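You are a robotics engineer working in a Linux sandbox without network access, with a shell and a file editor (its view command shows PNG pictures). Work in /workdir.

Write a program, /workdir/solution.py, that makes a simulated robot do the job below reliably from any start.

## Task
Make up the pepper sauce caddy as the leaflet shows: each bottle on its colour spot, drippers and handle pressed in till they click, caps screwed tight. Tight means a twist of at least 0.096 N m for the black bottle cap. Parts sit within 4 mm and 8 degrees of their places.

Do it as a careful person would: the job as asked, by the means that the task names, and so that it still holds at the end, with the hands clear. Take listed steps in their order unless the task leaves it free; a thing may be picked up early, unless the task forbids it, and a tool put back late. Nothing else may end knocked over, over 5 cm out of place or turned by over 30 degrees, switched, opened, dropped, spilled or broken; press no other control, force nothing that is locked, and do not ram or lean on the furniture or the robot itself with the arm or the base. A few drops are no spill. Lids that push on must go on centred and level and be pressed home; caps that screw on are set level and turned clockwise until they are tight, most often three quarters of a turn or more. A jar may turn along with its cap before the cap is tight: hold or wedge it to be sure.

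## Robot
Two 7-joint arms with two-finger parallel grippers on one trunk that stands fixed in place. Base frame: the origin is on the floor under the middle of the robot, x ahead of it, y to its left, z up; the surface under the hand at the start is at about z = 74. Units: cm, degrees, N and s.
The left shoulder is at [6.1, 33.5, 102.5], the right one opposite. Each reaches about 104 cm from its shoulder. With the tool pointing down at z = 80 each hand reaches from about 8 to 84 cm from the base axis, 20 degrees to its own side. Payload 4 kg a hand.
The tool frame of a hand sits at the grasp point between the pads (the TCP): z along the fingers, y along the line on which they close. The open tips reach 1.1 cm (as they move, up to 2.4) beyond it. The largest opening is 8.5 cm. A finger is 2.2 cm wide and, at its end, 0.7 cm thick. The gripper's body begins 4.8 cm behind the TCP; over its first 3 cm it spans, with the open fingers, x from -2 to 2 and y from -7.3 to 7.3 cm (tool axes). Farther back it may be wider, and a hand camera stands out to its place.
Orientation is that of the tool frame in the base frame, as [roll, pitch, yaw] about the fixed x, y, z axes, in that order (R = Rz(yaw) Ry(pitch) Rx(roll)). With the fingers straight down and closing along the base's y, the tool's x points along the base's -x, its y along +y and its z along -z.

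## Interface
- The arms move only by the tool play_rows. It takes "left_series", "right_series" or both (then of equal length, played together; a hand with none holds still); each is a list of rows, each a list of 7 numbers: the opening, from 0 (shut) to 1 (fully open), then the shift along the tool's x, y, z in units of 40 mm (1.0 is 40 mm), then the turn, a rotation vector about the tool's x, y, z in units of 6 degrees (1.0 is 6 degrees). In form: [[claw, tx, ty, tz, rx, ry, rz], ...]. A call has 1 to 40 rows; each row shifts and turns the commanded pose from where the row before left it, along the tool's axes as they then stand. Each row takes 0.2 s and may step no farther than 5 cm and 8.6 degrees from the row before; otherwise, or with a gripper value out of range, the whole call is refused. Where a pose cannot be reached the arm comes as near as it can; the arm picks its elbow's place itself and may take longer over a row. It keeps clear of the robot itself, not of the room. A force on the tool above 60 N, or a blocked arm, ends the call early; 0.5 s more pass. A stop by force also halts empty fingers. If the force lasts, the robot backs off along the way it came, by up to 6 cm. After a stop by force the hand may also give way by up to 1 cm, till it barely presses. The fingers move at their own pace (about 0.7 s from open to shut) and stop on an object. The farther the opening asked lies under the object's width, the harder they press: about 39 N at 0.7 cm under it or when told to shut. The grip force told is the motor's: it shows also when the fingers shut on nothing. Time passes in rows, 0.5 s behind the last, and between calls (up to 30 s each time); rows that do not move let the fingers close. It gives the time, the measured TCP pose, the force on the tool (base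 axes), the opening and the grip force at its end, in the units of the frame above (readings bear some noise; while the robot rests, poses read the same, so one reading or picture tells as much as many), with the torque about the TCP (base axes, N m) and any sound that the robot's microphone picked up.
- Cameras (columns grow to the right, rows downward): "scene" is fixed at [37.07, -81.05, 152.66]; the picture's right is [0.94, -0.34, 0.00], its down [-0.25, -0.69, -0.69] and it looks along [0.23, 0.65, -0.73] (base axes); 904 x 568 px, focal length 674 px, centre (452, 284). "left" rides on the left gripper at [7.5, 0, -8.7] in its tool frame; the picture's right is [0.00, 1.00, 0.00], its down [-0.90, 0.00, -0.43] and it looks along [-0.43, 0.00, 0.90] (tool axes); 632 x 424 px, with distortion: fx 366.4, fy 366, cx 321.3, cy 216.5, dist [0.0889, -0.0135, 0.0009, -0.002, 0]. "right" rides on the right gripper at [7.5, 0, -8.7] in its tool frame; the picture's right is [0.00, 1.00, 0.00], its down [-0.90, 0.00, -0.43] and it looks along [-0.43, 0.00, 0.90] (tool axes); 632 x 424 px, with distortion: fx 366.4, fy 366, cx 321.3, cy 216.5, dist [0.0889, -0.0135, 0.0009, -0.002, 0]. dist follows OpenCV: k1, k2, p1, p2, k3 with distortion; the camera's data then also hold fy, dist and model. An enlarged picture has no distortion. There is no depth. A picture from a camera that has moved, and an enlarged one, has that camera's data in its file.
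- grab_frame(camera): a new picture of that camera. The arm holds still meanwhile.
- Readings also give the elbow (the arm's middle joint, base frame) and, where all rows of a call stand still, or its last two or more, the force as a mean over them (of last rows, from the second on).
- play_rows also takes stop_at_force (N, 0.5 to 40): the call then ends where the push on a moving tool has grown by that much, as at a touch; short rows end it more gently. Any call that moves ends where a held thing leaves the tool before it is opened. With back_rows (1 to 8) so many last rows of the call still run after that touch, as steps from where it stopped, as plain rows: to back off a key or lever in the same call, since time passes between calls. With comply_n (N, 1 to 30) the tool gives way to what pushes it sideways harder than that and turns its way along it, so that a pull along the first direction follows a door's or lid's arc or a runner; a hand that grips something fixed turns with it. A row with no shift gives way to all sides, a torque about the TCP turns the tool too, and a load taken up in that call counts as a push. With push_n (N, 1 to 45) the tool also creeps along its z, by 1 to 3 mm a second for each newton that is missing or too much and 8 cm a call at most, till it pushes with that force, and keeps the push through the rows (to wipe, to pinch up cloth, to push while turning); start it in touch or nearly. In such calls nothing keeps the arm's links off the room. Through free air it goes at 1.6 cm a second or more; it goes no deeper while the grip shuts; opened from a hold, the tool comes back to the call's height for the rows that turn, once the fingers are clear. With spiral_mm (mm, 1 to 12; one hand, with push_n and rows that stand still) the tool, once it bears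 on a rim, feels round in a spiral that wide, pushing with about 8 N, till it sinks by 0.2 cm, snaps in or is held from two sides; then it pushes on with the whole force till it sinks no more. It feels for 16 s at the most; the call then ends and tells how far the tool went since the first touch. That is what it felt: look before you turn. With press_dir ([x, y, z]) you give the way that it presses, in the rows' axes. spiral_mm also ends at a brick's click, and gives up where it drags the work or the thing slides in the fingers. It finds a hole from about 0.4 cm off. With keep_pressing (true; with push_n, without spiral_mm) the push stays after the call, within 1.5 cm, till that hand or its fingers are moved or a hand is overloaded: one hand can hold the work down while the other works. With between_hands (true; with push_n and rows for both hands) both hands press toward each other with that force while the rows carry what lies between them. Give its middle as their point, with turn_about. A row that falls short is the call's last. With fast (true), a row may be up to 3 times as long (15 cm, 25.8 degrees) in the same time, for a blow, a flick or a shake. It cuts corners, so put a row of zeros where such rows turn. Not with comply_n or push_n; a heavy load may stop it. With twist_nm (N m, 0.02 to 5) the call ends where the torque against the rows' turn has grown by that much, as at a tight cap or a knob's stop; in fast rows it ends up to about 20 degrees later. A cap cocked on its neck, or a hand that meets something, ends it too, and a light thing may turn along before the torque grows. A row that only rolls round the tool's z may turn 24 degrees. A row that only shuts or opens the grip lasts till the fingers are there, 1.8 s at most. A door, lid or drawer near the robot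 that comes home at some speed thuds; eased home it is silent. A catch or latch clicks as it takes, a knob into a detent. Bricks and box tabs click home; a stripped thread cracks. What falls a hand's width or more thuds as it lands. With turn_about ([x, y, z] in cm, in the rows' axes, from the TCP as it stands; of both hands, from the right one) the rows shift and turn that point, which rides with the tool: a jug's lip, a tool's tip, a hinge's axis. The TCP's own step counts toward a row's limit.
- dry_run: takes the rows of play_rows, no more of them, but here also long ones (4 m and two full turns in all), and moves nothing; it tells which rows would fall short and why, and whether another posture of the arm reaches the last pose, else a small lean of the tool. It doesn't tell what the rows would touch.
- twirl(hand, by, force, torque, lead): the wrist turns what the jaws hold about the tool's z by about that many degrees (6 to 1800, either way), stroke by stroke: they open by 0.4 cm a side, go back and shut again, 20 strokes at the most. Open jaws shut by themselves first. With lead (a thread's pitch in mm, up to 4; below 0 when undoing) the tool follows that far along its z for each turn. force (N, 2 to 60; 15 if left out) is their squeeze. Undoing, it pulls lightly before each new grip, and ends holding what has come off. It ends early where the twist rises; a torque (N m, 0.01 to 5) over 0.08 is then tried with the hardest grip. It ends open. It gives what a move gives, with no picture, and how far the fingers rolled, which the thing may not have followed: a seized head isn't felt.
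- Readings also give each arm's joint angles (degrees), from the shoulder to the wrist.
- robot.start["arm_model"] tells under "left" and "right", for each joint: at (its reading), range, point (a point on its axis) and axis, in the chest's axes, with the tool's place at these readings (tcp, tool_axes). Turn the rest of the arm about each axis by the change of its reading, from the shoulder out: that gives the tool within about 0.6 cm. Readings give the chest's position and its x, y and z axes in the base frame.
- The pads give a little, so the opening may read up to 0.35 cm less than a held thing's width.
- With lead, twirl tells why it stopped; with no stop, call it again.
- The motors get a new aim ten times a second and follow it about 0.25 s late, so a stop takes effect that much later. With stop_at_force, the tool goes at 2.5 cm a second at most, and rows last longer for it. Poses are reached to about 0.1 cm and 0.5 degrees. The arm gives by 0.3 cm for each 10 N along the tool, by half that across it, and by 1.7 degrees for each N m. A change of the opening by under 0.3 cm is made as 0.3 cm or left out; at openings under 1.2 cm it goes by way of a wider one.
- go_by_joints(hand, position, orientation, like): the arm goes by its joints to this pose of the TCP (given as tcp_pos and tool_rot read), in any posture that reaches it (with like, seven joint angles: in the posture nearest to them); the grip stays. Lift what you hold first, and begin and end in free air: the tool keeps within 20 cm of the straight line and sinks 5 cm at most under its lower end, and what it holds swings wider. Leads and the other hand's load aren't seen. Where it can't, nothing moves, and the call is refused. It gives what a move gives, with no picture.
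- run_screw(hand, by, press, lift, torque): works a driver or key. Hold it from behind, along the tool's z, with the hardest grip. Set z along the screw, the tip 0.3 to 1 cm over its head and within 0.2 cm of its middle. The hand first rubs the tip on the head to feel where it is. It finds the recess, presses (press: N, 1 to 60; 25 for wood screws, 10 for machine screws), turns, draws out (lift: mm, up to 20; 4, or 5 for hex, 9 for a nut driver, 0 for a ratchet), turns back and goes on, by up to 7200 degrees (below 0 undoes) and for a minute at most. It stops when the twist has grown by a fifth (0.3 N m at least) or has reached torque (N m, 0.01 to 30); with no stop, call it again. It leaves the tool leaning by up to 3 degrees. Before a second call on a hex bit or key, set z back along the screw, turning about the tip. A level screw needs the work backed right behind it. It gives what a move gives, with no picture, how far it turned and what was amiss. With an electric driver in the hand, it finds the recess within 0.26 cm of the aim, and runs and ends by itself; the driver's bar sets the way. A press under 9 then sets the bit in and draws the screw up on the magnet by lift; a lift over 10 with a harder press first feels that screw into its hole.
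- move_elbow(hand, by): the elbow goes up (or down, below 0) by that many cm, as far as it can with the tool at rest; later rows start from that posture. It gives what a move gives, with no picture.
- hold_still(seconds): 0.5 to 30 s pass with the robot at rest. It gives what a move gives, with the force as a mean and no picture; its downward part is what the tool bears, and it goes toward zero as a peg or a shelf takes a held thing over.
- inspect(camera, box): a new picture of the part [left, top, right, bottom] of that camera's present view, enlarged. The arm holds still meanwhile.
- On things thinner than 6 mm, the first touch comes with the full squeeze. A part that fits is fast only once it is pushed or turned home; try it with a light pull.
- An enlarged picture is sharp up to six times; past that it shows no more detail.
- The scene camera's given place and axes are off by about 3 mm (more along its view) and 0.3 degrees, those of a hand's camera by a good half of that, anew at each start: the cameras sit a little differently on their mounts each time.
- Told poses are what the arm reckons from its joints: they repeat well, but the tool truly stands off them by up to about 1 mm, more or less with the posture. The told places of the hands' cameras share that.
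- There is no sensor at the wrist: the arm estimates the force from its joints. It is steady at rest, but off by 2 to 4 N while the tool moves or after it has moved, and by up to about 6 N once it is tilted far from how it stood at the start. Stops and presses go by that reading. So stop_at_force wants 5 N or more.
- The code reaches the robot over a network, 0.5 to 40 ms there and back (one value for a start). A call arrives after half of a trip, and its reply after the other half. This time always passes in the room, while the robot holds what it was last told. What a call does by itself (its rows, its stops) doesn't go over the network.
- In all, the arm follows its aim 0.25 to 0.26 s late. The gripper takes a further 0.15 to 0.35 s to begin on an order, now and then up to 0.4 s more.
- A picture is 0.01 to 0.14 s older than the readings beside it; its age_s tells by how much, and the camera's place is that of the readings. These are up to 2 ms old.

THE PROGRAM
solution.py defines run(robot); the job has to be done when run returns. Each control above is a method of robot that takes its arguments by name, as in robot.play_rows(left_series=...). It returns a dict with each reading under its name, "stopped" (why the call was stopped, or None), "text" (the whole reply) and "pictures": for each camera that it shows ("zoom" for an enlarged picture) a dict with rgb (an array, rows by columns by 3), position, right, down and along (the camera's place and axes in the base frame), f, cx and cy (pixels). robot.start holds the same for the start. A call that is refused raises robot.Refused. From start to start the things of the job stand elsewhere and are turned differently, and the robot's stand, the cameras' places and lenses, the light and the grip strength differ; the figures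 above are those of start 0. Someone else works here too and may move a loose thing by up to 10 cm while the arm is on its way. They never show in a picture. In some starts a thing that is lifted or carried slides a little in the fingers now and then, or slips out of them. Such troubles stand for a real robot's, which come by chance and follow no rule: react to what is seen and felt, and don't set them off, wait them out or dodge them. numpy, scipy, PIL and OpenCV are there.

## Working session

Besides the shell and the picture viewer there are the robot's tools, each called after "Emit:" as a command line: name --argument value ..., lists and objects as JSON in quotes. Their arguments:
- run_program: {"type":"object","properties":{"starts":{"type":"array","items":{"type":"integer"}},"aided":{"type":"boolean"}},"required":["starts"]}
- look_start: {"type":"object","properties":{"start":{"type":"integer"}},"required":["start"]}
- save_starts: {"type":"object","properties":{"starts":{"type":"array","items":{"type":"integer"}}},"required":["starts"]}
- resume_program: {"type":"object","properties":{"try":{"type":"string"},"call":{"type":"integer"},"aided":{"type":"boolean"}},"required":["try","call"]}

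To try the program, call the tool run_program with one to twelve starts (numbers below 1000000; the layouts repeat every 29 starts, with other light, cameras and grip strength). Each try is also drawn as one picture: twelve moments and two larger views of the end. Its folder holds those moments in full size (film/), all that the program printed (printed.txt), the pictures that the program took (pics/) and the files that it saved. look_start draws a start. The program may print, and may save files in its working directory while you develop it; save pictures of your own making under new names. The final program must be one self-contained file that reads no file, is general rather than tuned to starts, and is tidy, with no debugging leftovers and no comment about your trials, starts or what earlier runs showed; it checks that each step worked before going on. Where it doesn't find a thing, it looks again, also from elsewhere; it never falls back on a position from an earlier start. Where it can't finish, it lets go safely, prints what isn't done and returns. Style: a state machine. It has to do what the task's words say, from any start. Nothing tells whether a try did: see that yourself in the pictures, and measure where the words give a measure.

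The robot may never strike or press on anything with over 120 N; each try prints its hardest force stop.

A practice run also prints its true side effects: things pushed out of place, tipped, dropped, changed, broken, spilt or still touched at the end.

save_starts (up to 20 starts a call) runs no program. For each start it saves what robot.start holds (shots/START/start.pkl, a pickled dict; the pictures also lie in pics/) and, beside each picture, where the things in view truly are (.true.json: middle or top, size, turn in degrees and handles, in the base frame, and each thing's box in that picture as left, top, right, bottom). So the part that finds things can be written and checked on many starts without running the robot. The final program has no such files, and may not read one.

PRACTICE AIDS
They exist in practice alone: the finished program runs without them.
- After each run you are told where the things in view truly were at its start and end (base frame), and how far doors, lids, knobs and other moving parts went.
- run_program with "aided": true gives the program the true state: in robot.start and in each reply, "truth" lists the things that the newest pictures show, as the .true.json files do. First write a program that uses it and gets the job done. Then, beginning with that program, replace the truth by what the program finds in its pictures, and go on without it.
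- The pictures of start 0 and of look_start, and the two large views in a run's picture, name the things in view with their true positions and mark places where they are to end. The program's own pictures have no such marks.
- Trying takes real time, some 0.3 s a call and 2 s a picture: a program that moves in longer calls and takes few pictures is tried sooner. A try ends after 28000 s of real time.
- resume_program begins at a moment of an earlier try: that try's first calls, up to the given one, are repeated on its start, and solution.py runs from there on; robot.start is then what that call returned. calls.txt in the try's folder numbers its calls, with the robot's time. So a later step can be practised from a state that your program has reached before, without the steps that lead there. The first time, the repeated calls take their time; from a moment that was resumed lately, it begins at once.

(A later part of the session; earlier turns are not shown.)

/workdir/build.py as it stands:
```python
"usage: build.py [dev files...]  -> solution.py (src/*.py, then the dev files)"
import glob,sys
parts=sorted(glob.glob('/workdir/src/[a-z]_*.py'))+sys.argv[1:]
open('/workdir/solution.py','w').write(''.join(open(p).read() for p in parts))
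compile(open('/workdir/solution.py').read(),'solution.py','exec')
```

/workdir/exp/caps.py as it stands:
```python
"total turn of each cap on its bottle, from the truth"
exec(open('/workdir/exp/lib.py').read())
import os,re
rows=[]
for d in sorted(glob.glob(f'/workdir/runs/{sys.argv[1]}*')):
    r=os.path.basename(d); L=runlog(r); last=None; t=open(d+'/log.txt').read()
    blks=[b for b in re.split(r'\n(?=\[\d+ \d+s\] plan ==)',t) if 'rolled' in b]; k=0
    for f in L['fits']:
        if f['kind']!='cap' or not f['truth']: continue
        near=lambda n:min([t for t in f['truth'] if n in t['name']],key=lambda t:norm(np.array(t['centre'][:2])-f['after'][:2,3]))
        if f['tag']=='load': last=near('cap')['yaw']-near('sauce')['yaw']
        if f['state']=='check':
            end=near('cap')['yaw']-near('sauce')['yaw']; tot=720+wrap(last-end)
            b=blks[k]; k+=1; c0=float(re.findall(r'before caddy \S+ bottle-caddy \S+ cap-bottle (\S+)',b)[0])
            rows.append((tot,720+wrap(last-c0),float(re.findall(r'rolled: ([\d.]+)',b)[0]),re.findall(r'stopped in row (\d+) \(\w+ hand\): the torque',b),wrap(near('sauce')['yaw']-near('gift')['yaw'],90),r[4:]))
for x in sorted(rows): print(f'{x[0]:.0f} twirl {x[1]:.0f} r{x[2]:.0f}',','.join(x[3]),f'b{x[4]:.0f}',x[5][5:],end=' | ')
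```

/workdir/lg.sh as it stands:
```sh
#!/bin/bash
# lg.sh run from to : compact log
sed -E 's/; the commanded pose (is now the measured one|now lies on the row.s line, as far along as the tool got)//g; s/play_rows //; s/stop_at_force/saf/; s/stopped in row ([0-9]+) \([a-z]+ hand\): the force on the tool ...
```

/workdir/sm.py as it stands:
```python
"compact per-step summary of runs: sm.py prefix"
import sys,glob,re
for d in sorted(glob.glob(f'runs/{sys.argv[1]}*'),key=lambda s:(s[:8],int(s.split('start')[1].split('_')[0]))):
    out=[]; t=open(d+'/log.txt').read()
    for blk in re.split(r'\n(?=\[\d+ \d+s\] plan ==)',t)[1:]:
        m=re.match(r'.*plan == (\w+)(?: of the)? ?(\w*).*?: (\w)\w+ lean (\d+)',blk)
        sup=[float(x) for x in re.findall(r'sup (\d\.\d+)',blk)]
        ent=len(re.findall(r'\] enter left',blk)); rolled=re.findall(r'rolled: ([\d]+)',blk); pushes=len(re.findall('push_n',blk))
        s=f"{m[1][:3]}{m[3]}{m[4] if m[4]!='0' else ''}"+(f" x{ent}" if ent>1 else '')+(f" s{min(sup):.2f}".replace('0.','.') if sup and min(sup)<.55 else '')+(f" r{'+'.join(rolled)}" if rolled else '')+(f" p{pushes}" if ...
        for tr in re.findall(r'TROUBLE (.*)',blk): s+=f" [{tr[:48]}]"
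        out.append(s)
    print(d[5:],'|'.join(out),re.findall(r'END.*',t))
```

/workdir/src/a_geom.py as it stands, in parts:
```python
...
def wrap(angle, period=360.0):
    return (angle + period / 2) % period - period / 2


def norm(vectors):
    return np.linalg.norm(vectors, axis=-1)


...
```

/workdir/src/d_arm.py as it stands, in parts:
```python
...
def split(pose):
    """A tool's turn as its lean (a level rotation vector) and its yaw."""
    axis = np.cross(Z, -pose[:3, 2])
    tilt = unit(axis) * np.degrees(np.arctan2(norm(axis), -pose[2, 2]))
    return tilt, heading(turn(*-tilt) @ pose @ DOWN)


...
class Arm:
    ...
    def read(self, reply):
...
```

Emit:
run_program --starts '[3,2,8,14,11,13]' --aided true

```text
start 3: the program ran to its end; ended at 927 s after 484 calls; force stops 0; side effects: none; picture: runs/016_start3/film.png
truly, at the start (base frame, cm): gift caddy middle [64.2, -2.0, 76.6], turned -115.0 degrees; long pale divider middle [56.7, 20.6, 76.6], turned -57.0 degrees; short dark divider middle [60.5, 23.0, 76.6], turned -57.0 degrees; red sauce bottle middle [39.9, 5.1, 79.6], turned 14.0 degrees; yellow sauce bottle middle [59.4, 44.5, 79.6], turned 40.0 degrees; green sauce bottle middle [52.2, -17.6, 79.6], turned 74.0 degrees; brown sauce bottle middle [31.2, 26.4, 79.6], turned -105.0 degrees; white dripper middle [59.9, -18.6, 75.0], turned 122.0 degrees; black bottle cap middle [46.2, -43.1, 75.6], turned 126.0 degrees; white dripper middle [51.5, -8.4, 75.0], turned -159.0 degrees; black bottle cap middle [72.2, -25.3, 75.6], turned -165.0 degrees; white dripper middle [73.5, -37.5, 75.0], turned 4.0 degrees; black bottle cap middle [74.3, -32.7, 75.6], turned -177.0 degrees; white dripper middle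 [74.6, -43.2, 75.0], turned -6.0 degrees; black bottle cap middle [58.5, -50.7, 75.6], turned 93.0 degrees; caddy handle middle [64.2, 25.5, 82.3], turned -57.0 degrees
truly, at the end (base frame, cm): gift caddy middle [54.3, 2.9, 76.6], turned -180.0 degrees; long pale divider middle [54.2, 2.8, 77.0], turned 0.0 degrees; short dark divider middle [54.2, 2.9, 77.0], turned -90.0 degrees; red sauce bottle middle [57.0, 5.4, 80.4], turned 0.0 degrees; yellow sauce bottle middle [51.5, 5.6, 80.4], turned -1.0 degrees; green sauce bottle middle [56.9, 0.2, 80.4], turned 88.0 degrees; brown sauce bottle middle [51.6, 0.2, 80.4], turned -93.0 degrees; black bottle cap middle [57.0, 5.4, 86.0], turned 178.0 degrees; black bottle cap middle [51.6, 0.2, 86.0], turned -140.0 degrees; black bottle cap middle [56.9, 0.2, 86.0], turned -127.0 degrees; black bottle cap middle [51.5, 5.6, 86.0], turned 153.0 degrees; caddy handle middle [54.3, 2.9, 82.8], turned 0.0 degrees; dripper rack middle [60.0, -32.0, 74.6], turned -90.0 degrees; divider rack middle [60.5, 23.0, 75.2], turned -57.0 degrees

start 2: the program ran to its end; ended at 905 s after 470 calls; force stops 0; side effects: none; picture: runs/016_start2/film.png
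truly, at the start (base frame, cm): gift caddy middle [64.3, -8.7, 76.6], turned 179.0 degrees; long pale divider middle [63.3, 26.6, 76.6], turned -96.0 degrees; short dark divider middle [67.8, 26.2, 76.6], turned -96.0 degrees; red sauce bottle middle [69.5, 9.0, 79.6], turned -96.0 degrees; yellow sauce bottle middle [44.7, 8.3, 79.6], turned 136.0 degrees; green sauce bottle middle [54.7, 7.7, 79.6], turned 13.0 degrees; brown sauce bottle middle [55.7, 44.5, 79.6], turned -106.0 degrees; white dripper middle [69.9, 2.7, 75.0], turned 97.0 degrees; black bottle cap middle [58.3, -41.5, 75.6], turned -154.0 degrees; white dripper middle [38.4, -39.2, 75.0], turned 157.0 degrees; black bottle cap middle [52.6, 0.9, 75.6], turned -80.0 degrees; white dripper middle [77.0, -44.6, 75.0], turned 66.0 degrees; black bottle cap middle [54.0, -27.9, 75.6], turned -65.0 degrees; white dripper middle [51.9, -18.8, 75.0], turned -136.0 degrees; black bottle cap middle [46.5, -20.6, 75.6], turned 157.0 degrees; caddy handle middle [72.3, 25.7, 82.3], turned -96.0 degrees
truly, at the end (base frame, cm): gift caddy middle [44.3, -5.9, 76.6], turned 148.0 degrees; long pale divider middle [44.2, -6.0, 77.0], turned -32.0 degrees; short dark divider middle [44.2, -5.9, 77.0], turned -122.0 degrees; red sauce bottle middle [47.9, -5.1, 80.4], turned -124.0 degrees; yellow sauce bottle middle [43.4, -2.3, 80.4], turned 145.0 degrees; green sauce bottle middle [45.1, -9.6, 80.4], turned -35.0 degrees; brown sauce bottle middle [40.6, -6.8, 80.4], turned -125.0 degrees; black bottle cap middle [47.9, -5.1, 86.0], turned -126.0 degrees; black bottle cap middle [40.6, -6.8, 86.0], turned -70.0 degrees; black bottle cap middle [45.1, -9.6, 86.0], turned -41.0 degrees; black bottle cap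 middle [43.4, -2.3, 86.0], turned -130.0 degrees; caddy handle middle [44.3, -5.9, 82.8], turned 148.0 degrees; dripper rack middle [65.0, -27.0, 74.6], turned -90.0 degrees; divider rack middle [67.8, 26.1, 75.2], turned -96.0 degrees

start 8: the program ran to its end; ended at 935 s after 470 calls; force stops 0; side effects: none; picture: runs/016_start8/film.png
truly, at the start (base frame, cm): gift caddy middle [65.7, -4.6, 76.6], turned -42.0 degrees; long pale divider middle [67.1, 22.1, 76.6], turned -86.0 degrees; short dark divider middle [71.6, 22.4, 76.6], turned -86.0 degrees; red sauce bottle middle [55.7, 37.2, 79.6], turned 97.0 degrees; yellow sauce bottle middle [41.7, 24.5, 79.6], turned 87.0 degrees; green sauce bottle middle [49.5, 6.8, 79.6], turned 161.0 degrees; brown sauce bottle middle [44.1, -2.8, 79.6], turned -78.0 degrees; white dripper middle [43.7, -43.1, 75.0], turned 115.0 degrees; black bottle cap middle [41.3, -22.0, 75.6], turned -106.0 degrees; white dripper middle [66.9, -18.7, 75.0], turned 165.0 degrees; black bottle cap middle [49.5, -9.8, 75.6], turned 176.0 degrees; white dripper middle [65.9, -32.8, 75.0], turned -136.0 degrees; black bottle cap middle [70.1, -37.6, 75.6], turned 94.0 degrees; white dripper middle [73.4, -20.1, 75.0], turned 67.0 degrees; black bottle cap middle [57.3, -18.8, 75.6], turned 87.0 degrees; caddy handle middle [76.1, 22.8, 82.3], turned -86.0 degrees
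truly, at the end (base frame, cm): gift caddy middle [36.3, 12.5, 76.6], turned -30.0 degrees; long pale divider middle [36.3, 12.5, 77.0], turned -30.0 degrees; short dark divider middle [36.3, 12.4, 77.0], turned -120.0 degrees; red sauce bottle middle [32.5, 11.4, 80.4], turned 59.0 degrees; yellow sauce bottle middle [37.1, 8.7, 80.4], turned 58.0 degrees; green sauce bottle middle [35.2, 16.1, 80.4], turned 150.0 degrees; brown sauce bottle middle [39.9, 13.4, 80.4], turned -31.0 degrees; black bottle cap middle [32.5, 11.4, 86.0], turned -48.0 degrees; black bottle cap middle [39.9, 13.4, 86.0], turned -154.0 degrees; black bottle cap middle [37.1, 8.7, 86.0], turned 133.0 degrees; black bottle cap middle [35.2, 16.1, 86.0], turned 132.0 degrees; caddy handle middle [36.3, 12.5, 82.8], turned -30.0 degrees; dripper rack middle [60.0, -32.0, 74.6], turned -90.0 degrees

start 14: the program ran to its end; ended at 901 s after 456 calls; force stops 0; side effects: none; picture: runs/016_start14/film.png
truly, at the start (base frame, cm): gift caddy middle [43.2, 5.7, 76.6], turned 9.0 degrees; long pale divider middle [55.9, 26.5, 76.6], turned -78.0 degrees; short dark divider middle [60.3, 27.5, 76.6], turned -78.0 degrees; red sauce bottle middle [41.9, 39.4, 79.6], turned -22.0 degrees; yellow sauce bottle middle [79.0, 38.6, 79.6], turned 129.0 degrees; green sauce bottle middle [43.7, 25.4, 79.6], turned -172.0 degrees; brown sauce bottle middle [45.2, 49.5, 79.6], turned -156.0 degrees; white dripper middle [75.1, -6.9, 75.0], turned -38.0 degrees; black bottle cap middle [58.1, 3.6, 75.6], turned 101.0 degrees; white dripper middle [56.9, -9.5, 75.0], turned 20.0 degrees; black bottle cap middle [65.0, -35.7, 75.6], turned 0.0 degrees; white dripper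 middle [65.1, -24.4, 75.0], turned -153.0 degrees; black bottle cap middle [39.7, -8.8, 75.6], turned -31.0 degrees; white dripper middle [54.3, -29.8, 75.0], turned 72.0 degrees; black bottle cap middle [48.7, -10.4, 75.6], turned 20.0 degrees; caddy handle middle [64.7, 28.4, 82.3], turned -78.0 degrees
truly, at the end (base frame, cm): gift caddy middle [43.6, 5.8, 76.6], turned 8.0 degrees; long pale divider middle [43.6, 5.8, 77.0], turned -172.0 degrees; short dark divider middle [43.6, 5.8, 77.0], turned -82.0 degrees; red sauce bottle middle [41.2, 2.7, 80.4], turned -86.0 degrees; yellow sauce bottle middle [46.5, 3.5, 80.4], turned 95.0 degrees; green sauce bottle middle [40.5, 8.0, 80.4], turned -173.0 degrees; brown sauce bottle middle [45.8, 8.7, 80.4], turned -175.0 degrees; black bottle cap middle [45.8, 8.7, 86.0], turned 103.0 degrees; black bottle cap middle [41.2, 2.7, 86.0], turned 20.0 degrees; black bottle cap middle [46.5, 3.5, 86.0], turned -24.0 degrees; black bottle cap middle [40.5, 8.0, 86.0], turned 42.0 degrees; caddy handle middle [43.6, 5.8, 82.8], turned 8.0 degrees; divider rack middle [60.4, 27.5, 75.2], turned -78.0 degrees; dripper rack middle [60.0, -22.0, 74.6], turned -90.0 degrees

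start 11: the program ran to its end; ended at 966 s after 480 calls; force stops 0; side effects: none; picture: runs/016_start11/film.png
truly, at the start (base frame, cm): gift caddy middle [52.5, -4.4, 76.6], turned -16.0 degrees; long pale divider middle [62.7, 25.6, 76.6], turned -105.0 degrees; short dark divider middle [67.1, 24.4, 76.6], turned -105.0 degrees; red sauce bottle middle [51.0, 34.0, 79.6], turned 44.0 degrees; yellow sauce bottle middle [45.9, 27.3, 79.6], turned -177.0 degrees; green sauce bottle middle [39.2, 14.6, 79.6], turned 132.0 degrees; brown sauce bottle middle [81.8, 27.4, 79.6], turned 74.0 degrees; white dripper middle [50.0, 8.3, 75.0], turned 166.0 degrees; black bottle cap middle [67.7, -25.9, 75.6], turned -45.0 degrees; white dripper middle [67.7, -9.1, 75.0], turned -72.0 degrees; black bottle cap middle [29.9, -35.0, 75.6], turned 174.0 degrees; black bottle cap middle [69.4, -31.1, 75.6], turned -6.0 degrees; white dripper middle [47.1, -17.6, 75.0], turned 148.0 degrees; black bottle cap middle [44.2, -35.7, 75.6], turned 22.0 degrees; caddy handle middle [71.4, 23.2, 82.3], turned -105.0 degrees; dripper rack middle [60.0, -32.0, 74.6], turned -90.0 degrees
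truly, at the end (base frame, cm): gift caddy middle [52.5, -4.3, 76.6], turned -19.0 degrees; long pale divider middle [52.5, -4.2, 77.0], turned 161.0 degrees; short dark divider middle [52.5, -4.3, 77.0], turned -109.0 degrees; red sauce bottle middle [49.0, -5.8, 80.4], turned -21.0 degrees; yellow sauce bottle middle [54.0, -7.6, 80.4], turned 161.0 degrees; green sauce bottle middle [50.7, -0.9, 80.4], turned 161.0 degrees; brown sauce bottle middle [55.8, -2.7, 80.4], turned -19.0 degrees; white dripper middle [55.8, -2.7, 86.2], turned 162.0 degrees; black bottle cap middle [55.8, -2.7, 86.0], turned -24.0 degrees; black bottle cap middle [49.0, -5.8, 86.0], turned 154.0 degrees; black bottle cap middle [50.7, -0.9, 86.0], turned 23.0 degrees; black bottle cap middle [54.0, -7.6, 86.0], turned 51.0 degrees; caddy handle middle [52.5, -4.3, 82.8], turned 161.0 degrees; dripper rack middle [60.0, -32.0, 74.6], turned -90.0 degrees; divider rack middle [67.3, 24.3, 75.2], turned -105.0 degrees

start 13: the program ran to its end; ended at 987 s after 490 calls; force stops 0; side effects: none; picture: runs/016_start13/film.png
truly, at the start (base frame, cm): gift caddy middle [51.3, 6.6, 76.6], turned 123.0 degrees; long pale divider middle [59.9, 36.3, 76.6], turned -114.0 degrees; short dark divider middle [64.0, 34.5, 76.6], turned -114.0 degrees; red sauce bottle middle [75.7, 11.5, 79.6], turned 141.0 degrees; yellow sauce bottle middle [73.5, 49.9, 79.6], turned -13.0 degrees; green sauce bottle middle [78.9, 3.0, 79.6], turned 133.0 degrees; brown sauce bottle middle [44.4, 44.1, 79.6], turned -15.0 degrees; white dripper middle [82.7, -16.5, 75.0], turned 78.0 degrees; black bottle cap middle [72.5, -11.1, 75.6], turned -64.0 degrees; white dripper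 middle [50.2, -7.2, 75.0], turned -39.0 degrees; black bottle cap middle [60.1, -35.3, 75.6], turned -100.0 degrees; white dripper middle [58.0, -16.3, 75.0], turned 5.0 degrees; black bottle cap middle [68.1, 4.0, 75.6], turned -66.0 degrees; white dripper middle [72.9, -24.4, 75.0], turned 27.0 degrees; black bottle cap middle [36.6, -21.8, 75.6], turned -165.0 degrees; caddy handle middle [68.1, 32.7, 82.3], turned -114.0 degrees
truly, at the end (base frame, cm): gift caddy middle [52.3, 7.2, 76.6], turned 122.0 degrees; long pale divider middle [52.2, 7.2, 77.0], turned 122.0 degrees; short dark divider middle [52.2, 7.2, 77.0], turned -148.0 degrees; red sauce bottle middle [56.0, 6.2, 80.4], turned 120.0 degrees; yellow sauce bottle middle [52.9, 10.9, 80.4], turned -59.0 degrees; green sauce bottle middle [51.4, 3.6, 80.4], turned 30.0 degrees; brown sauce bottle middle [48.6, 8.1, 80.4], turned -58.0 degrees; black bottle cap middle [56.0, 6.2, 86.0], turned -53.0 degrees; black bottle cap middle [48.6, 8.1, 86.0], turned -55.0 degrees; black bottle cap middle [51.4, 3.6, 86.0], turned -80.0 degrees; black bottle cap middle [52.9, 10.9, 86.0], turned -130.0 degrees; caddy handle middle [52.3, 7.2, 82.8], turned 122.0 degrees; divider rack middle [64.0, 34.5, 75.2], turned -114.0 degrees; dripper rack middle [65.0, -22.0, 74.6], turned -90.0 degrees
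```

```bash
cd /workdir; python3 sm.py 016; python3 exp/caps.py 016; echo; grep -h "tighten caddy" runs/016*/log.txt | cut -c1-200 | head -30
```

```text
016_start2 cadl|lonl|shol10 x2|brol|grel|yell|redl12|dril10|dril10|drir10|drir10|capr r712|capr r699|capr r689|capr r695|hanl20 p3 ['END real 1859 left 0']
016_start3 cadl|lonl|shol x3 s.31|brol12|grel12|yell|redl|dril|dril10|drir|drir10|capr x2 r699|capr r705|capr r703|capr r702|hanl23 p3 ['END real 1909 left 0']
016_start8 cadr|lonl10 x2|shol10|brol|grel|yell|redl|drir|drir|drir|drir10|capr r697|capr r703|capr r682|capr r720|hanl20 p3 ['END real 1789 left 0']
016_start11 lonl|shol10|brol12|grel|yell|redl|dril|dril|dril10|drir|capr r702|capr r672+2|capr r695|capr20 r706+2|hanl20 p3 ['END real 2018 left 0']
016_start13 lonl|shol10|brol|grel24|yell12|redl12|dril|dril10|drir|drir20|capr r704|capl r702|capl r699|capr r690+2+2|hanl20 p3 ['END real 2004 left 0']
016_start14 lonl|shol10 x2|brol|grel|yell12|redl|dril|drir|drir|drir10|capr r692|capr r689|capr r693|capr r699|hanl20 p3 ['END real 1696 left 0']
711 twirl 711 r702  b-2 11 | 714 twirl 708 r702  b0 3 | 714 twirl 711 r699  b-2 13 | 715 twirl 705 r705  b-4 3 | 718 twirl 704 r672  b-3 11 | 718 twirl 708 r703  b-1 3 | 719 twirl 712 r689  b-3 2 | 720 twirl 710 r689  b-2 14 | 720 twirl 710 r712  b-3 2 | 720 twirl 712 r697  b-2 8 | 720 twirl 713 r695  b-2 2 | 720 twirl 713 r699  b-4 2 | 720 twirl 713 r706  b-2 11 | 720 twirl 714 r720  b-1 8 | 720 twirl 715 r693  b-4 14 | 720 twirl 716 r704  b-1 13 | 721 twirl 710 r695  b-1 11 | 721 twirl 710 r702  b-2 13 | 721 twirl 711 r682  b-2 8 | 721 twirl 712 r699  b-4 14 | 721 twirl 714 r703  b0 8 | 723 twirl 716 r692  b-4 14 | 723 twirl 717 r690  b-2 13 | 723 twirl 717 r699  b-3 3 | 
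[281 470s] tighten caddy -17.0 bottle-caddy -2.0 cap-bottle -5.0 z 86.0 tz [-0.1, 0.07, 0.09, 0.0, 0.07, 0.08, 0.34, 0.29, 0.37, 0.26, 0.36, 0.27, -0.06]
[316 581s] tighten caddy -17.0 bottle-caddy -1.0 cap-bottle -138.0 z 86.1 tz [0.0, 0.05, -0.01, 0.11, -0.06, -0.11, -0.03, -0.04, 0.22, 0.13, 0.14, -0.02, -0.16]
[332 617s] tighten caddy -18.0 bottle-caddy -3.0 cap-bottle -138.0 z 86.0 tz [-0.02, 0.16, 0.11, 0.18, -0.05, 0.01, 0.16, 0.14, 0.05, 0.26, 0.34, 0.2, -0.04]
[369 737s] tighten caddy -18.0 bottle-caddy -1.0 cap-bottle -110.0 z 86.0 tz [0.01, 0.04, -0.09, -0.06, 0.14, 0.19, 0.21, 0.13, 0.14, 0.22, 0.3, 0.1, -0.13]
[406 859s] tighten caddy -18.0 bottle-caddy -3.0 cap-bottle -179.0 z 86.0 tz [0.04, 0.21, 0.3, 0.2, 0.09, 0.19, 0.2, 0.37, 0.33, 0.32, 0.38, 0.23, 0.03]
[421 891s] tighten caddy -19.0 bottle-caddy -3.0 cap-bottle 176.0 z 86.0 tz [-0.09, 0.01, 0.23, 0.23, 0.15, 0.1, 0.11, 0.15, 0.39, 0.32, -0.13]
[284 474s] tighten caddy 123.0 bottle-caddy -1.0 cap-bottle 4.0 z 86.0 tz [-0.01, -0.03, 0.24, 0.27, 0.29, 0.32, 0.29, 0.08]
[324 592s] tighten caddy 123.0 bottle-caddy -2.0 cap-bottle -110.0 z 86.0 tz [0.16, 0.08, 0.14, 0.3, 0.14, 0.26, 0.21, 0.33, 0.44, 0.27, 0.05]
[355 707s] tighten caddy 123.0 bottle-caddy -2.0 cap-bottle -70.0 z 86.0 tz [0.05, 0.02, 0.16, 0.11, -0.01, -0.03, 0.32, 0.38, 0.21, 0.1]
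[397 835s] tighten caddy 123.0 bottle-caddy -2.0 cap-bottle -174.0 z 86.0 tz [0.08, 0.21, 0.18, 0.26, 0.35, 0.33, 0.21, 0.23, 0.13, 0.12, -0.01, 0.03, -0.06]
[414 872s] tighten caddy 123.0 bottle-caddy 0.0 cap-bottle -172.0 z 86.0 tz [0.07, 0.14, 0.2, 0.29, 0.25, 0.24, 0.23, 0.22, 0.12, 0.12, 0.09, 0.11, -0.06]
[431 908s] tighten caddy 122.0 bottle-caddy -2.0 cap-bottle -173.0 z 86.0 tz [0.02, 0.1, 0.28, 0.38, 0.24, 0.19, 0.22, 0.15, 0.23, 0.13, 0.22, 0.17, 0.14]
[289 476s] tighten caddy 9.0 bottle-caddy -4.0 cap-bottle -82.0 z 86.0 tz [-0.18, -0.31, -0.14, -0.02, -0.03, -0.01, 0.08, 0.08, -0.34]
[324 594s] tighten caddy 8.0 bottle-caddy -3.0 cap-bottle -144.0 z 86.0 tz [-0.16, -0.03, -0.05, -0.12, 0.05, 0.05, 0.05, 0.12, 0.09, 0.15, 0.21, 0.19, -0.29]
[358 697s] tighten caddy 8.0 bottle-caddy -4.0 cap-bottle -118.0 z 86.0 tz [-0.21, -0.17, -0.24, -0.21, 0.01, 0.26, 0.19, -0.42]
[397 821s] tighten caddy 8.0 bottle-caddy -4.0 cap-bottle 106.0 z 86.0 tz [-0.32, -0.22, -0.08, -0.16, -0.33, -0.28, -0.02, -0.05, -0.11, -0.11, 0.09, 0.02, -0.16]
[313 503s] tighten caddy 149.0 bottle-caddy -3.0 cap-bottle 54.0 z 86.1 tz [0.11, -0.01, -0.04, 0.03, 0.07, 0.17, 0.43, 0.3, -0.08]
[347 608s] tighten caddy 149.0 bottle-caddy -4.0 cap-bottle -6.0 z 86.0 tz [-0.06, -0.06, -0.01, 0.02, 0.0, 0.23, 0.48, 0.32, -0.08]
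[383 714s] tighten caddy 148.0 bottle-caddy -3.0 cap-bottle 85.0 z 86.0 tz [-0.11, -0.06, 0.03, 0.08, -0.02, 0.12, 0.22, 0.53, 0.49, -0.05]
[414 830s] tighten caddy 148.0 bottle-caddy -2.0 cap-bottle -2.0 z 86.0 tz [-0.04, -0.04, 0.14, 0.03, 0.12, 0.22, 0.3, 0.11, -0.05]
[322 507s] tighten caddy -179.0 bottle-caddy -3.0 cap-bottle -47.0 z 86.0 tz [-0.03, -0.04, 0.13, 0.06, 0.2, 0.2, 0.25, 0.25, 0.19, 0.14, 0.08, 0.12, -0.15]
[355 623s] tighten caddy -179.0 bottle-caddy -4.0 cap-bottle 145.0 z 86.0 tz [-0.01, -0.01, 0.04, 0.04, 0.1, 0.11, 0.16, 0.25, 0.31, 0.34, 0.23, -0.13]
[392 735s] tighten caddy -180.0 bottle-caddy -1.0 cap-bottle 154.0 z 86.0 tz [-0.03, -0.04, -0.08, 0.05, 0.07, 0.17, 0.15, 0.13, 0.17, 0.12, 0.08, -0.12, -0.27]
[423 849s] tighten caddy -180.0 bottle-caddy 0.0 cap-bottle 178.0 z 86.0 tz [-0.16, -0.17, 0.01, 0.07, 0.21, 0.09, -0.07]
[309 509s] tighten caddy -30.0 bottle-caddy -2.0 cap-bottle -123.0 z 86.0 tz [-0.05, 0.03, 0.16, 0.21, 0.22, 0.24, 0.17, 0.19, 0.18, 0.3, 0.23, 0.29, -0.02]
[344 626s] tighten caddy -30.0 bottle-caddy 0.0 cap-bottle -18.0 z 86.0 tz [0.01, 0.19, 0.28, 0.2, 0.2, 0.16, 0.0, 0.36, 0.21, 0.26, 0.37, 0.18, 0.07]
[379 739s] tighten caddy -30.0 bottle-caddy -2.0 cap-bottle 75.0 z 86.0 tz [0.13, 0.05, 0.12, 0.19, 0.15, 0.22, 0.3, 0.18, 0.13, 0.27, 0.15, 0.13, 0.05]
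[413 856s] tighten caddy -30.0 bottle-caddy -1.0 cap-bottle -107.0 z 86.0 tz [0.07, 0.03, 0.14, 0.23, 0.15, 0.11, 0.05, 0.1, 0.24, 0.23, 0.27, 0.18, 0.13]
```

View /workdir/runs/016_start8/film.png

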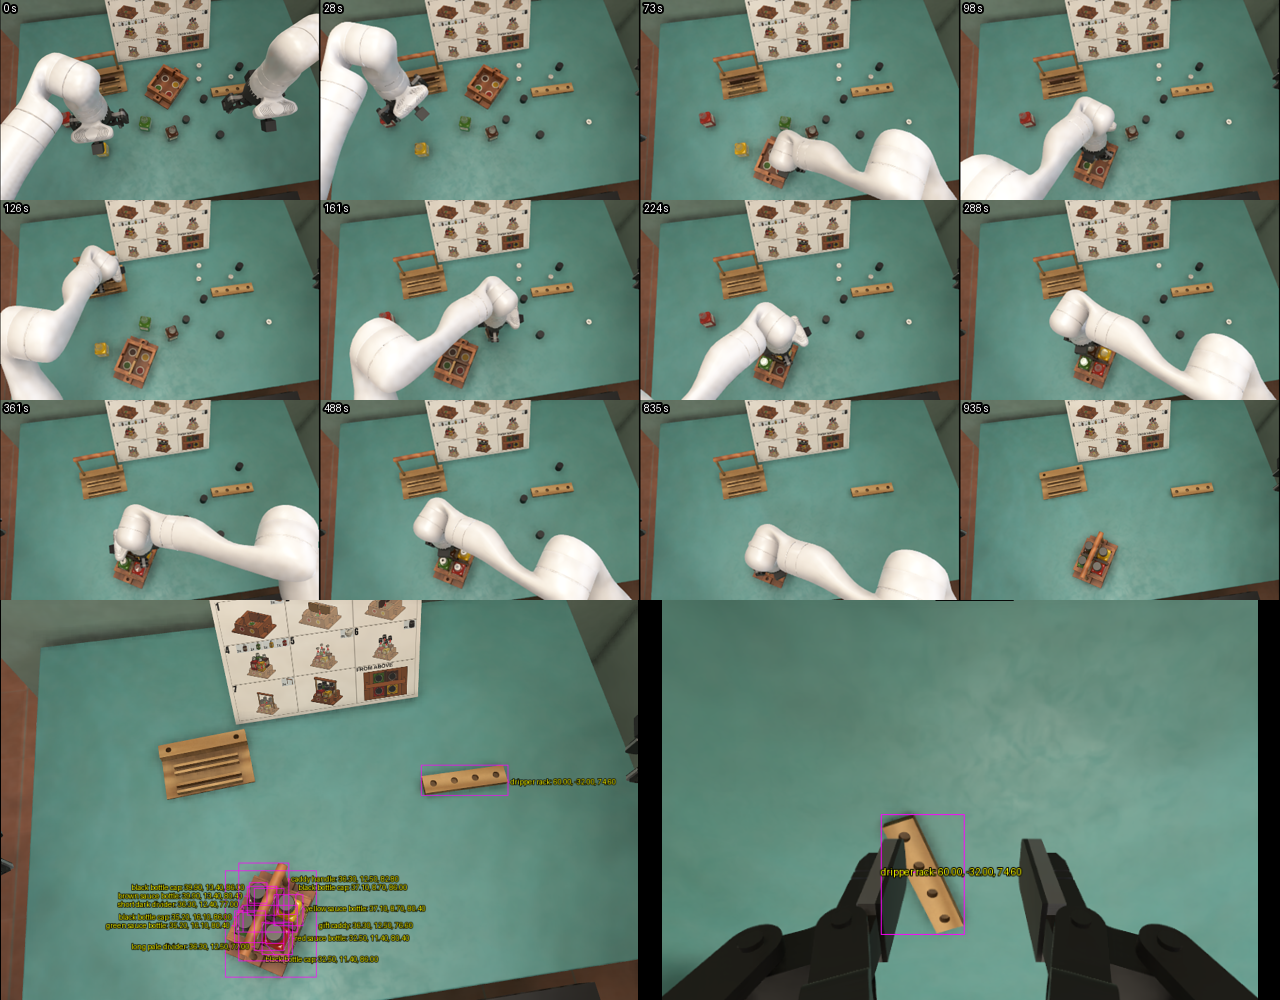

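```bash
cd /workdir && cat exp/tq.py; ./lg.sh 016_start11 1 400 200 | grep -n -A22 "cap of the red" | cut -c1-330; sed -n '392,396p' runs/016_start11/calls.txt | cut -c1-250
```

```text
def run(robot):
    side="right"
    def tell(tag,r):
        T=robot.grab_frame(camera=side)["truth"]; p=np.array(r[side+"_tcp_pos"])
        g=lambda n:min([t for t in T if n in t["name"]] or [dict(yaw=0,centre=[0,0,0])],key=lambda t:norm(np.array(t["centre"])-p))
        snd=[l for l in r["text"].split("\n") if l.startswith(("heard","fingers"))]
        print(tag,"y%.1f"%r[side+"_tool_rot"][2],"z%.2f"%p[2],"Fz",r[side+"_ft_force"][2],"Tz",r[side+"_ft_torque"][2],"cad",g("gift")["yaw"],"b",wrap(g("brown")["yaw"]-g("gift")["yaw"],90),"c",wrap(g("cap")["yaw"]-g("brown")["yaw"]),(r["stopped"] or "")[:50],*snd)
    tell("start",robot.start)
    o=2.2/8.5; S=[[o,0,0,0,0,0,0]]; R=lambda n,d=1:[[o,0,0,0,0,0,d/6]]*n
    P=lambda rows,**k:robot.play_rows(**{side+"_series":rows},**k)
    tell("shut",P(S)); tell("back",P(R(3,-2)+S*3))
    tell("push",P(S*7,push_n=20,keep_pressing=True))
    for i in range(10): tell("+3",P(R(3)+S*3,push_n=20,keep_pressing=True))
    tell("up",P([[o,0,0,-1.1/4,0,0,0]]+S*3))
    tell("back",P(R(3,-2)+S*3)); tell("back",P(R(2,-2)+S*3))
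    tell("hard",robot.twirl(hand=side,by=60,force=60,torque=1.5))
137:[373 740s] plan == cap of the red bottle: right lean 20 at [29.78 -34.85]
138-[376 745s] #60 see cap sup 0.81 [-0.22 0.01 0.02 0 0 0 ] true black bot d[0.35 -0.16 -0.02] yaw-6 tilt0
139-[380 752s] take w 2.92 F [-0.1 1.6 -1. ]
140-[383 756s] #61 load cap sup 0.67 [-0.05 0.1 0.02 -0.05 0.24 0 ] true black bot d[0.33 -0.11 0.02] yaw-7 tilt0
141-[384 756s] #62 see dripper sup 0.75 [0.16 0.27 0.02 0 0 0. ] true white dri d[0.25 -0.1 0.02] yaw-13 tilt0
142-[389 763s] enter left [-0.02 -0.02 1.6 -0.4 -0.05 0.18] misses 0
143-[390 767s] {'saf': 9} off [-0.1 0.03 0.99] F [0.5 -0.6 1.3] T [0.08 0.18 0.04] w 2.92 | STOP18 | 
144-[390 767s] lower left [-0.06 -0.03 0.58 -0.45 -0.14 0.18] misses 0
145-[393 838s] twirl {'by': 900, 'force': 20, 'torque': 0.06, 'lead': 2.5} off [0.21 -0.06 -0.54] F [-0.6 1.2 0.5] T [-0.04 0.02 0.02] w 4.44 | the twist at the wrist rose to the torque asked for | finger
146-[393 838s] before caddy -18.0 bottle-caddy -5.0 cap-bottle -178.0
147-[406 859s] tighten caddy -18.0 bottle-caddy -3.0 cap-bottle -179.0 z 86.0 tz [0.04, 0.21, 0.3, 0.2, 0.09, 0.19, 0.2, 0.37, 0.33, 0.32, 0.38, 0.23, 0.03]
148-[410 874s] twirl {'by': 900, 'force': 20, 'torque': 0.06, 'lead': 2.5} off [0.05 0.01 0 ] F [0.8 0.5 -0.1] T [0.13 0.22 -0.08] w 4.4 | the twist at the wrist rose to the torque asked for | fingers rol
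149-[410 874s] before caddy -19.0 bottle-caddy -6.0 cap-bottle 175.0
150-[421 891s] tighten caddy -19.0 bottle-caddy -3.0 cap-bottle 176.0 z 86.0 tz [-0.09, 0.01, 0.23, 0.23, 0.15, 0.1, 0.11, 0.15, 0.39, 0.32, -0.13]
151-[424 893s] #63 see cap sup 0.87 [-0.3 0.1 -0.04 -0.07 0.13 0 ] true black bot d[0.31 -0.08 0.06] yaw-9 tilt0
152-[424 893s] plan == handle: left lean 20 at [71.54 23.26]
153-[430 902s] #64 see handle sup 0.83 [0.22 -0.16 -0.05 -0.39 0 -0.14] true caddy han d[0.37 0.11 0.05] yaw0 tilt0
154-[435 910s] take w 1.76 F [0.3 2.1 0.5]
155-[442 916s] #65 load handle sup 0.71 [-0.07 0.07 0.01 -0.71 -0.33 0 ] true caddy han d[0.23 -0.12 -0.14] yaw-0 tilt1
156-[443 916s] #66 see caddy sup 0.73 [0.38 -0.26 0 0 0 -2.77] true gift cadd d[0.18 -0.2 0 ] yaw0 tilt0
157-[445 920s] #67 load handle sup 0.73 [0. 0 0 -0.03 0.05 0.03] true caddy han d[0.18 -0.19 -0.16] yaw0 tilt0
158-[446 920s] #68 see caddy sup 0.72 [-0.02 0.01 -0.02 0 0 -0.09] true gift cadd d[0.17 -0.19 0.02] yaw0 tilt0
159-[453 927s] #69 load handle sup 0.80 [0. -0.08 0.01 0.37 -0.09 -0.02] true caddy han d[0.07 -0.35 -0.1 ] yaw0 tilt1
392 769.7 s play_rows
393 837.9 s twirl
394 839.6 s play_rows
395 841.5 s play_rows
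396 843.2 s play_rows
```

```bash
cd /workdir && cat > exp/tq.py <<'E'
def run(robot):
    side="right"
    def tell(tag,r):
        T=robot.grab_frame(camera=side)["truth"]; p=np.array(r[side+"_tcp_pos"])
        g=lambda n:min([t for t in T if n in t["name"]] or [dict(yaw=0,centre=[0,0,0])],key=lambda t:norm(np.array(t["centre"])-p))
        snd=[l for l in r["text"].split("\n") if l.startswith(("heard","fingers"))]
        print(tag,r[side+"_tool_rot"],"z%.2f"%p[2],"w",r[side+"_gripper_width"],"g",r[side+"_grasp_force"],"F",r[side+"_ft_force"],"Tz",r[side+"_ft_torque"][2],"cad",g("gift")["yaw"],"b",wrap(g("sauce")["yaw"]-g("gift")["yaw"],90),"c",wrap(g("cap")["yaw"]-g("sauce")["yaw"]),(r["stopped"] or "")[:30],*snd)
    tell("start",robot.start)
    o=2.2/8.5; S=[[o,0,0,0,0,0,0]]; R=lambda n,d=1:[[o,0,0,0,0,0,d/6]]*n
    P=lambda rows,**k:robot.play_rows(**{side+"_series":rows},**k)
    tell("shut",P(S))
    tell("push",P(S*7,push_n=20,keep_pressing=True))
    for i in range(9): tell("+3",P(R(3)+S*3,push_n=20,keep_pressing=True))
    tell("up",P([[o,0,0,-1.1/4,0,0,0]]+S*3))
    tell("back",P(R(3,-2)+S*3))
    tell("+12",P(R(6,2)+S*3))
    tell("+12",P(R(6,2)+S*3))
E
python3 build.py exp/tq.py
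```

```text
(no output)
```

Emit:
resume_program --try "016_start11" --call 393 --aided true

```text
start 11: the program ran to its end; ended at 865 s after 31 calls; force stops 0; side effects: sauce red is still touched; sauce cap1 is still touched; picture: runs/017_start11/film.png
truly, at the start (base frame, cm): gift caddy middle [52.5, -4.4, 76.6], turned -16.0 degrees; long pale divider middle [62.7, 25.6, 76.6], turned -105.0 degrees; short dark divider middle [67.1, 24.4, 76.6], turned -105.0 degrees; red sauce bottle middle [51.0, 34.0, 79.6], turned 44.0 degrees; yellow sauce bottle middle [45.9, 27.3, 79.6], turned -177.0 degrees; green sauce bottle middle [39.2, 14.6, 79.6], turned 132.0 degrees; brown sauce bottle middle [81.8, 27.4, 79.6], turned 74.0 degrees; white dripper middle [50.0, 8.3, 75.0], turned 166.0 degrees; black bottle cap middle [67.7, -25.9, 75.6], turned -45.0 degrees; white dripper middle [67.7, -9.1, 75.0], turned -72.0 degrees; black bottle cap middle [29.9, -35.0, 75.6], turned 174.0 degrees; black bottle cap middle [69.4, -31.1, 75.6], turned -6.0 degrees; white dripper middle [47.1, -17.6, 75.0], turned 148.0 degrees; black bottle cap middle [44.2, -35.7, 75.6], turned 22.0 degrees; caddy handle middle [71.4, 23.2, 82.3], turned -105.0 degrees; dripper rack middle [60.0, -32.0, 74.6], turned -90.0 degrees
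truly, at the end (base frame, cm): gift caddy middle [52.4, -4.2, 76.6], turned -19.0 degrees; long pale divider middle [52.4, -4.2, 77.0], turned 161.0 degrees; short dark divider middle [52.4, -4.2, 77.0], turned -109.0 degrees; red sauce bottle middle [49.0, -5.9, 80.4], turned -27.0 degrees; yellow sauce bottle middle [54.0, -7.5, 80.4], turned 161.0 degrees; green sauce bottle middle [50.6, -0.9, 80.4], turned 161.0 degrees; brown sauce bottle middle [55.7, -2.6, 80.4], turned -19.0 degrees; white dripper middle [55.7, -2.6, 86.2], turned 163.0 degrees; black bottle cap middle [55.7, -2.6, 86.0], turned -24.0 degrees; white dripper middle [54.0, -7.5, 86.2], turned -76.0 degrees; black bottle cap middle [49.0, -5.9, 86.0], turned 148.0 degrees; black bottle cap middle [50.6, -0.9, 86.0], turned 23.0 degrees; white dripper middle [50.6, -0.9, 86.2], turned 175.0 degrees; black bottle cap middle [54.0, -7.5, 86.0], turned 51.0 degrees; caddy handle middle [71.7, 23.2, 82.3], turned -105.0 degrees; dripper rack middle [60.0, -32.0, 74.6], turned -90.0 degrees
start [-179.0, 0.1, 14.0] z87.90 w 4.44 g 0.0 F [-0.6, 1.2, 0.5] Tz 0.02 cad -18.0 b -5.0 c -178.0 the twist at the wrist rose to fingers rolled: 706.0
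shut [-179.1, 0.0, 14.0] z87.91 w 2.96 g 22.0 F [-0.4, 1.1, 0.5] Tz 0.04 cad -18.0 b -5.0 c -178.0 
push [-179.2, -0.4, 14.1] z87.25 w 2.92 g 22.6 F [-2.9, -2.4, 16.1] Tz 0.15 cad -18.0 b -5.0 c -179.0 
+3 [-179.3, -0.2, 11.3] z86.71 w 2.96 g 22.7 F [-1.6, -1.9, 17.4] Tz 0.3 cad -18.0 b -5.0 c -179.0 
+3 [-179.1, -0.3, 8.1] z86.22 w 2.96 g 22.1 F [-2.0, -1.0, 17.0] Tz 0.18 cad -18.0 b -5.0 c -179.0 
+3 [-179.3, -0.3, 5.1] z85.58 w 2.92 g 21.5 F [-0.3, -1.1, 15.9] Tz 0.14 cad -18.0 b -5.0 c -179.0 
+3 [-179.4, -0.4, 2.4] z85.52 w 2.92 g 20.6 F [-0.1, -2.7, 19.9] Tz 0.13 cad -18.0 b -6.0 c -178.0 
+3 [-179.3, -0.7, -0.4] z85.51 w 2.92 g 21.1 F [-2.0, -4.1, 19.6] Tz 0.28 cad -18.0 b -7.0 c -178.0 
+3 [-179.1, -0.5, -3.2] z85.52 w 2.88 g 20.6 F [-1.9, -3.8, 20.2] Tz 0.3 cad -18.0 b -7.0 c -179.0 
+3 [-179.0, -1.0, -6.5] z85.52 w 2.88 g 20.0 F [-0.8, -3.8, 19.6] Tz 0.32 cad -18.0 b -8.0 c -178.0 
+3 [-179.0, -1.1, -9.2] z85.51 w 2.88 g 19.6 F [-1.8, -4.7, 20.1] Tz 0.37 cad -18.0 b -8.0 c -179.0 
+3 [-178.8, -0.9, -12.0] z85.52 w 2.88 g 19.4 F [-1.5, -2.9, 20.4] Tz 0.43 cad -18.0 b -8.0 c -179.0 
up [-179.2, -0.3, -12.6] z85.57 w 2.84 g 19.0 F [3.9, 0.5, 2.6] Tz 0.26 cad -18.0 b -8.0 c -179.0 
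back [-178.9, -0.1, -6.8] z85.55 w 2.84 g 21.9 F [1.6, 1.1, 2.6] Tz -0.08 cad -18.0 b -2.0 c -179.0 
+12 [-179.6, 0.2, -18.2] z85.55 w 2.88 g 21.8 F [3.2, -0.3, 2.8] Tz 0.28 cad -19.0 b -8.0 c 177.0 
+12 [-179.7, 0.4, -30.3] z85.54 w 2.92 g 23.5 F [1.1, -1.0, 3.3] Tz 0.28 cad -19.0 b -8.0 c 175.0
```

```bash
cd /workdir && python3 - <<'E'
s=open('exp/tq.py').read()
s=s[:s.index('    tell("shut"')]+'''    o=0; S=[[o,0,0,0,0,0,0]]
    tell("shut",P(S)); tell("still",P(S*3))
    for i in range(8): tell("+4",P(R(2,2)+S*3))
    tell("back",P(R(3,-2)+S*3))
    tell("hard",robot.twirl(hand=side,by=60,force=60,torque=0.5))
'''
s=s.replace('''print(tag,r[side+"_tool_rot"],''','''print(tag,r[side+"_tool_rot"][2],''').replace('''"F",r[side+"_ft_force"],''','')
open('exp/tq.py','w').write(s)
E
python3 build.py exp/tq.py; for s in 2 3 8 13 14; do grep -h "twirl {" runs/016_start$s/log.txt | cut -c1-12 | tr '\n' ' '; echo $s; done
```

```text
[304 487s]   [338 594s]   [373 698s]   [405 815s]   2
[309 486s]   [343 604s]   [379 714s]   [416 838s]   3
[296 488s]   [331 605s]   [366 718s]   [400 835s]   8
[276 462s]   [313 574s]   [345 690s]   [384 814s]   [401 850s]   [418 887s]   13
[280 461s]   [311 573s]   [350 684s]   [384 800s]   14
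```

Emit:
resume_program --try "016_start11" --call 393 --aided true

```text
start 11: the program ran to its end; ended at 867 s after 25 calls; force stops 0; side effects: none; picture: runs/018_start11/film.png
truly, at the start (base frame, cm): gift caddy middle [52.5, -4.4, 76.6], turned -16.0 degrees; long pale divider middle [62.7, 25.6, 76.6], turned -105.0 degrees; short dark divider middle [67.1, 24.4, 76.6], turned -105.0 degrees; red sauce bottle middle [51.0, 34.0, 79.6], turned 44.0 degrees; yellow sauce bottle middle [45.9, 27.3, 79.6], turned -177.0 degrees; green sauce bottle middle [39.2, 14.6, 79.6], turned 132.0 degrees; brown sauce bottle middle [81.8, 27.4, 79.6], turned 74.0 degrees; white dripper middle [50.0, 8.3, 75.0], turned 166.0 degrees; black bottle cap middle [67.7, -25.9, 75.6], turned -45.0 degrees; white dripper middle [67.7, -9.1, 75.0], turned -72.0 degrees; black bottle cap middle [29.9, -35.0, 75.6], turned 174.0 degrees; black bottle cap middle [69.4, -31.1, 75.6], turned -6.0 degrees; white dripper middle [47.1, -17.6, 75.0], turned 148.0 degrees; black bottle cap middle [44.2, -35.7, 75.6], turned 22.0 degrees; caddy handle middle [71.4, 23.2, 82.3], turned -105.0 degrees; dripper rack middle [60.0, -32.0, 74.6], turned -90.0 degrees
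truly, at the end (base frame, cm): gift caddy middle [52.6, -5.2, 76.6], turned -32.0 degrees; long pale divider middle [52.7, -5.2, 77.0], turned 148.0 degrees; short dark divider middle [52.6, -5.2, 77.0], turned -122.0 degrees; red sauce bottle middle [49.0, -6.0, 80.4], turned -37.0 degrees; yellow sauce bottle middle [53.5, -8.7, 80.4], turned 149.0 degrees; green sauce bottle middle [51.7, -1.5, 80.4], turned 146.0 degrees; brown sauce bottle middle [56.3, -4.3, 80.4], turned -31.0 degrees; black bottle cap middle [56.3, -4.3, 86.0], turned -36.0 degrees; black bottle cap middle [49.0, -6.0, 86.0], turned 138.0 degrees; black bottle cap middle [51.7, -1.5, 86.0], turned 7.0 degrees; black bottle cap middle [53.5, -8.7, 86.0], turned 39.0 degrees; caddy handle middle [71.7, 23.2, 82.3], turned -105.0 degrees; dripper rack middle [60.0, -32.0, 74.6], turned -90.0 degrees; divider rack middle [67.3, 24.3, 75.2], turned -105.0 degrees; caddy leaflet middle [91.4, -5.0, 87.3], turned -104.0 degrees
start 14.0 z87.90 w 4.44 g 0.0 Tz 0.02 cad -18.0 b -5.0 c -178.0 the twist at the wrist rose to fingers rolled: 706.0
shut 14.0 z87.91 w 2.96 g 36.8 Tz 0.05 cad -18.0 b -5.0 c -178.0 
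still 14.0 z87.91 w 2.96 g 37.0 Tz 0.04 cad -18.0 b -5.0 c -178.0 
+4 10.4 z87.90 w 2.96 g 36.9 Tz 0.14 cad -18.0 b -8.0 c -179.0 
+4 6.5 z87.90 w 2.96 g 36.6 Tz 0.22 cad -18.0 b -8.0 c 177.0 
+4 2.7 z87.90 w 2.96 g 36.7 Tz 0.38 cad -18.0 b -9.0 c 175.0 
+4 -1.0 z87.90 w 2.96 g 37.0 Tz 0.38 cad -18.0 b -9.0 c 175.0 
+4 -5.5 z87.90 w 2.96 g 36.5 Tz 0.27 cad -18.0 b -9.0 c 176.0 
+4 -9.5 z87.90 w 2.92 g 37.1 Tz 0.14 cad -18.0 b -9.0 c 176.0 
+4 -13.2 z87.90 w 2.88 g 36.1 Tz 0.13 cad -18.0 b -8.0 c 175.0 
+4 -16.8 z87.90 w 2.84 g 36.7 Tz 0.4 cad -18.0 b -9.0 c 175.0 
back -11.9 z87.90 w 2.84 g 36.6 Tz 0.05 cad -18.0 b -4.0 c 175.0 
hard -28.7 z87.92 w 4.36 g 0.1 Tz -0.12 cad -32.0 b -5.0 c 175.0 the twist at the wrist rose to fingers rolled: 8.0
```

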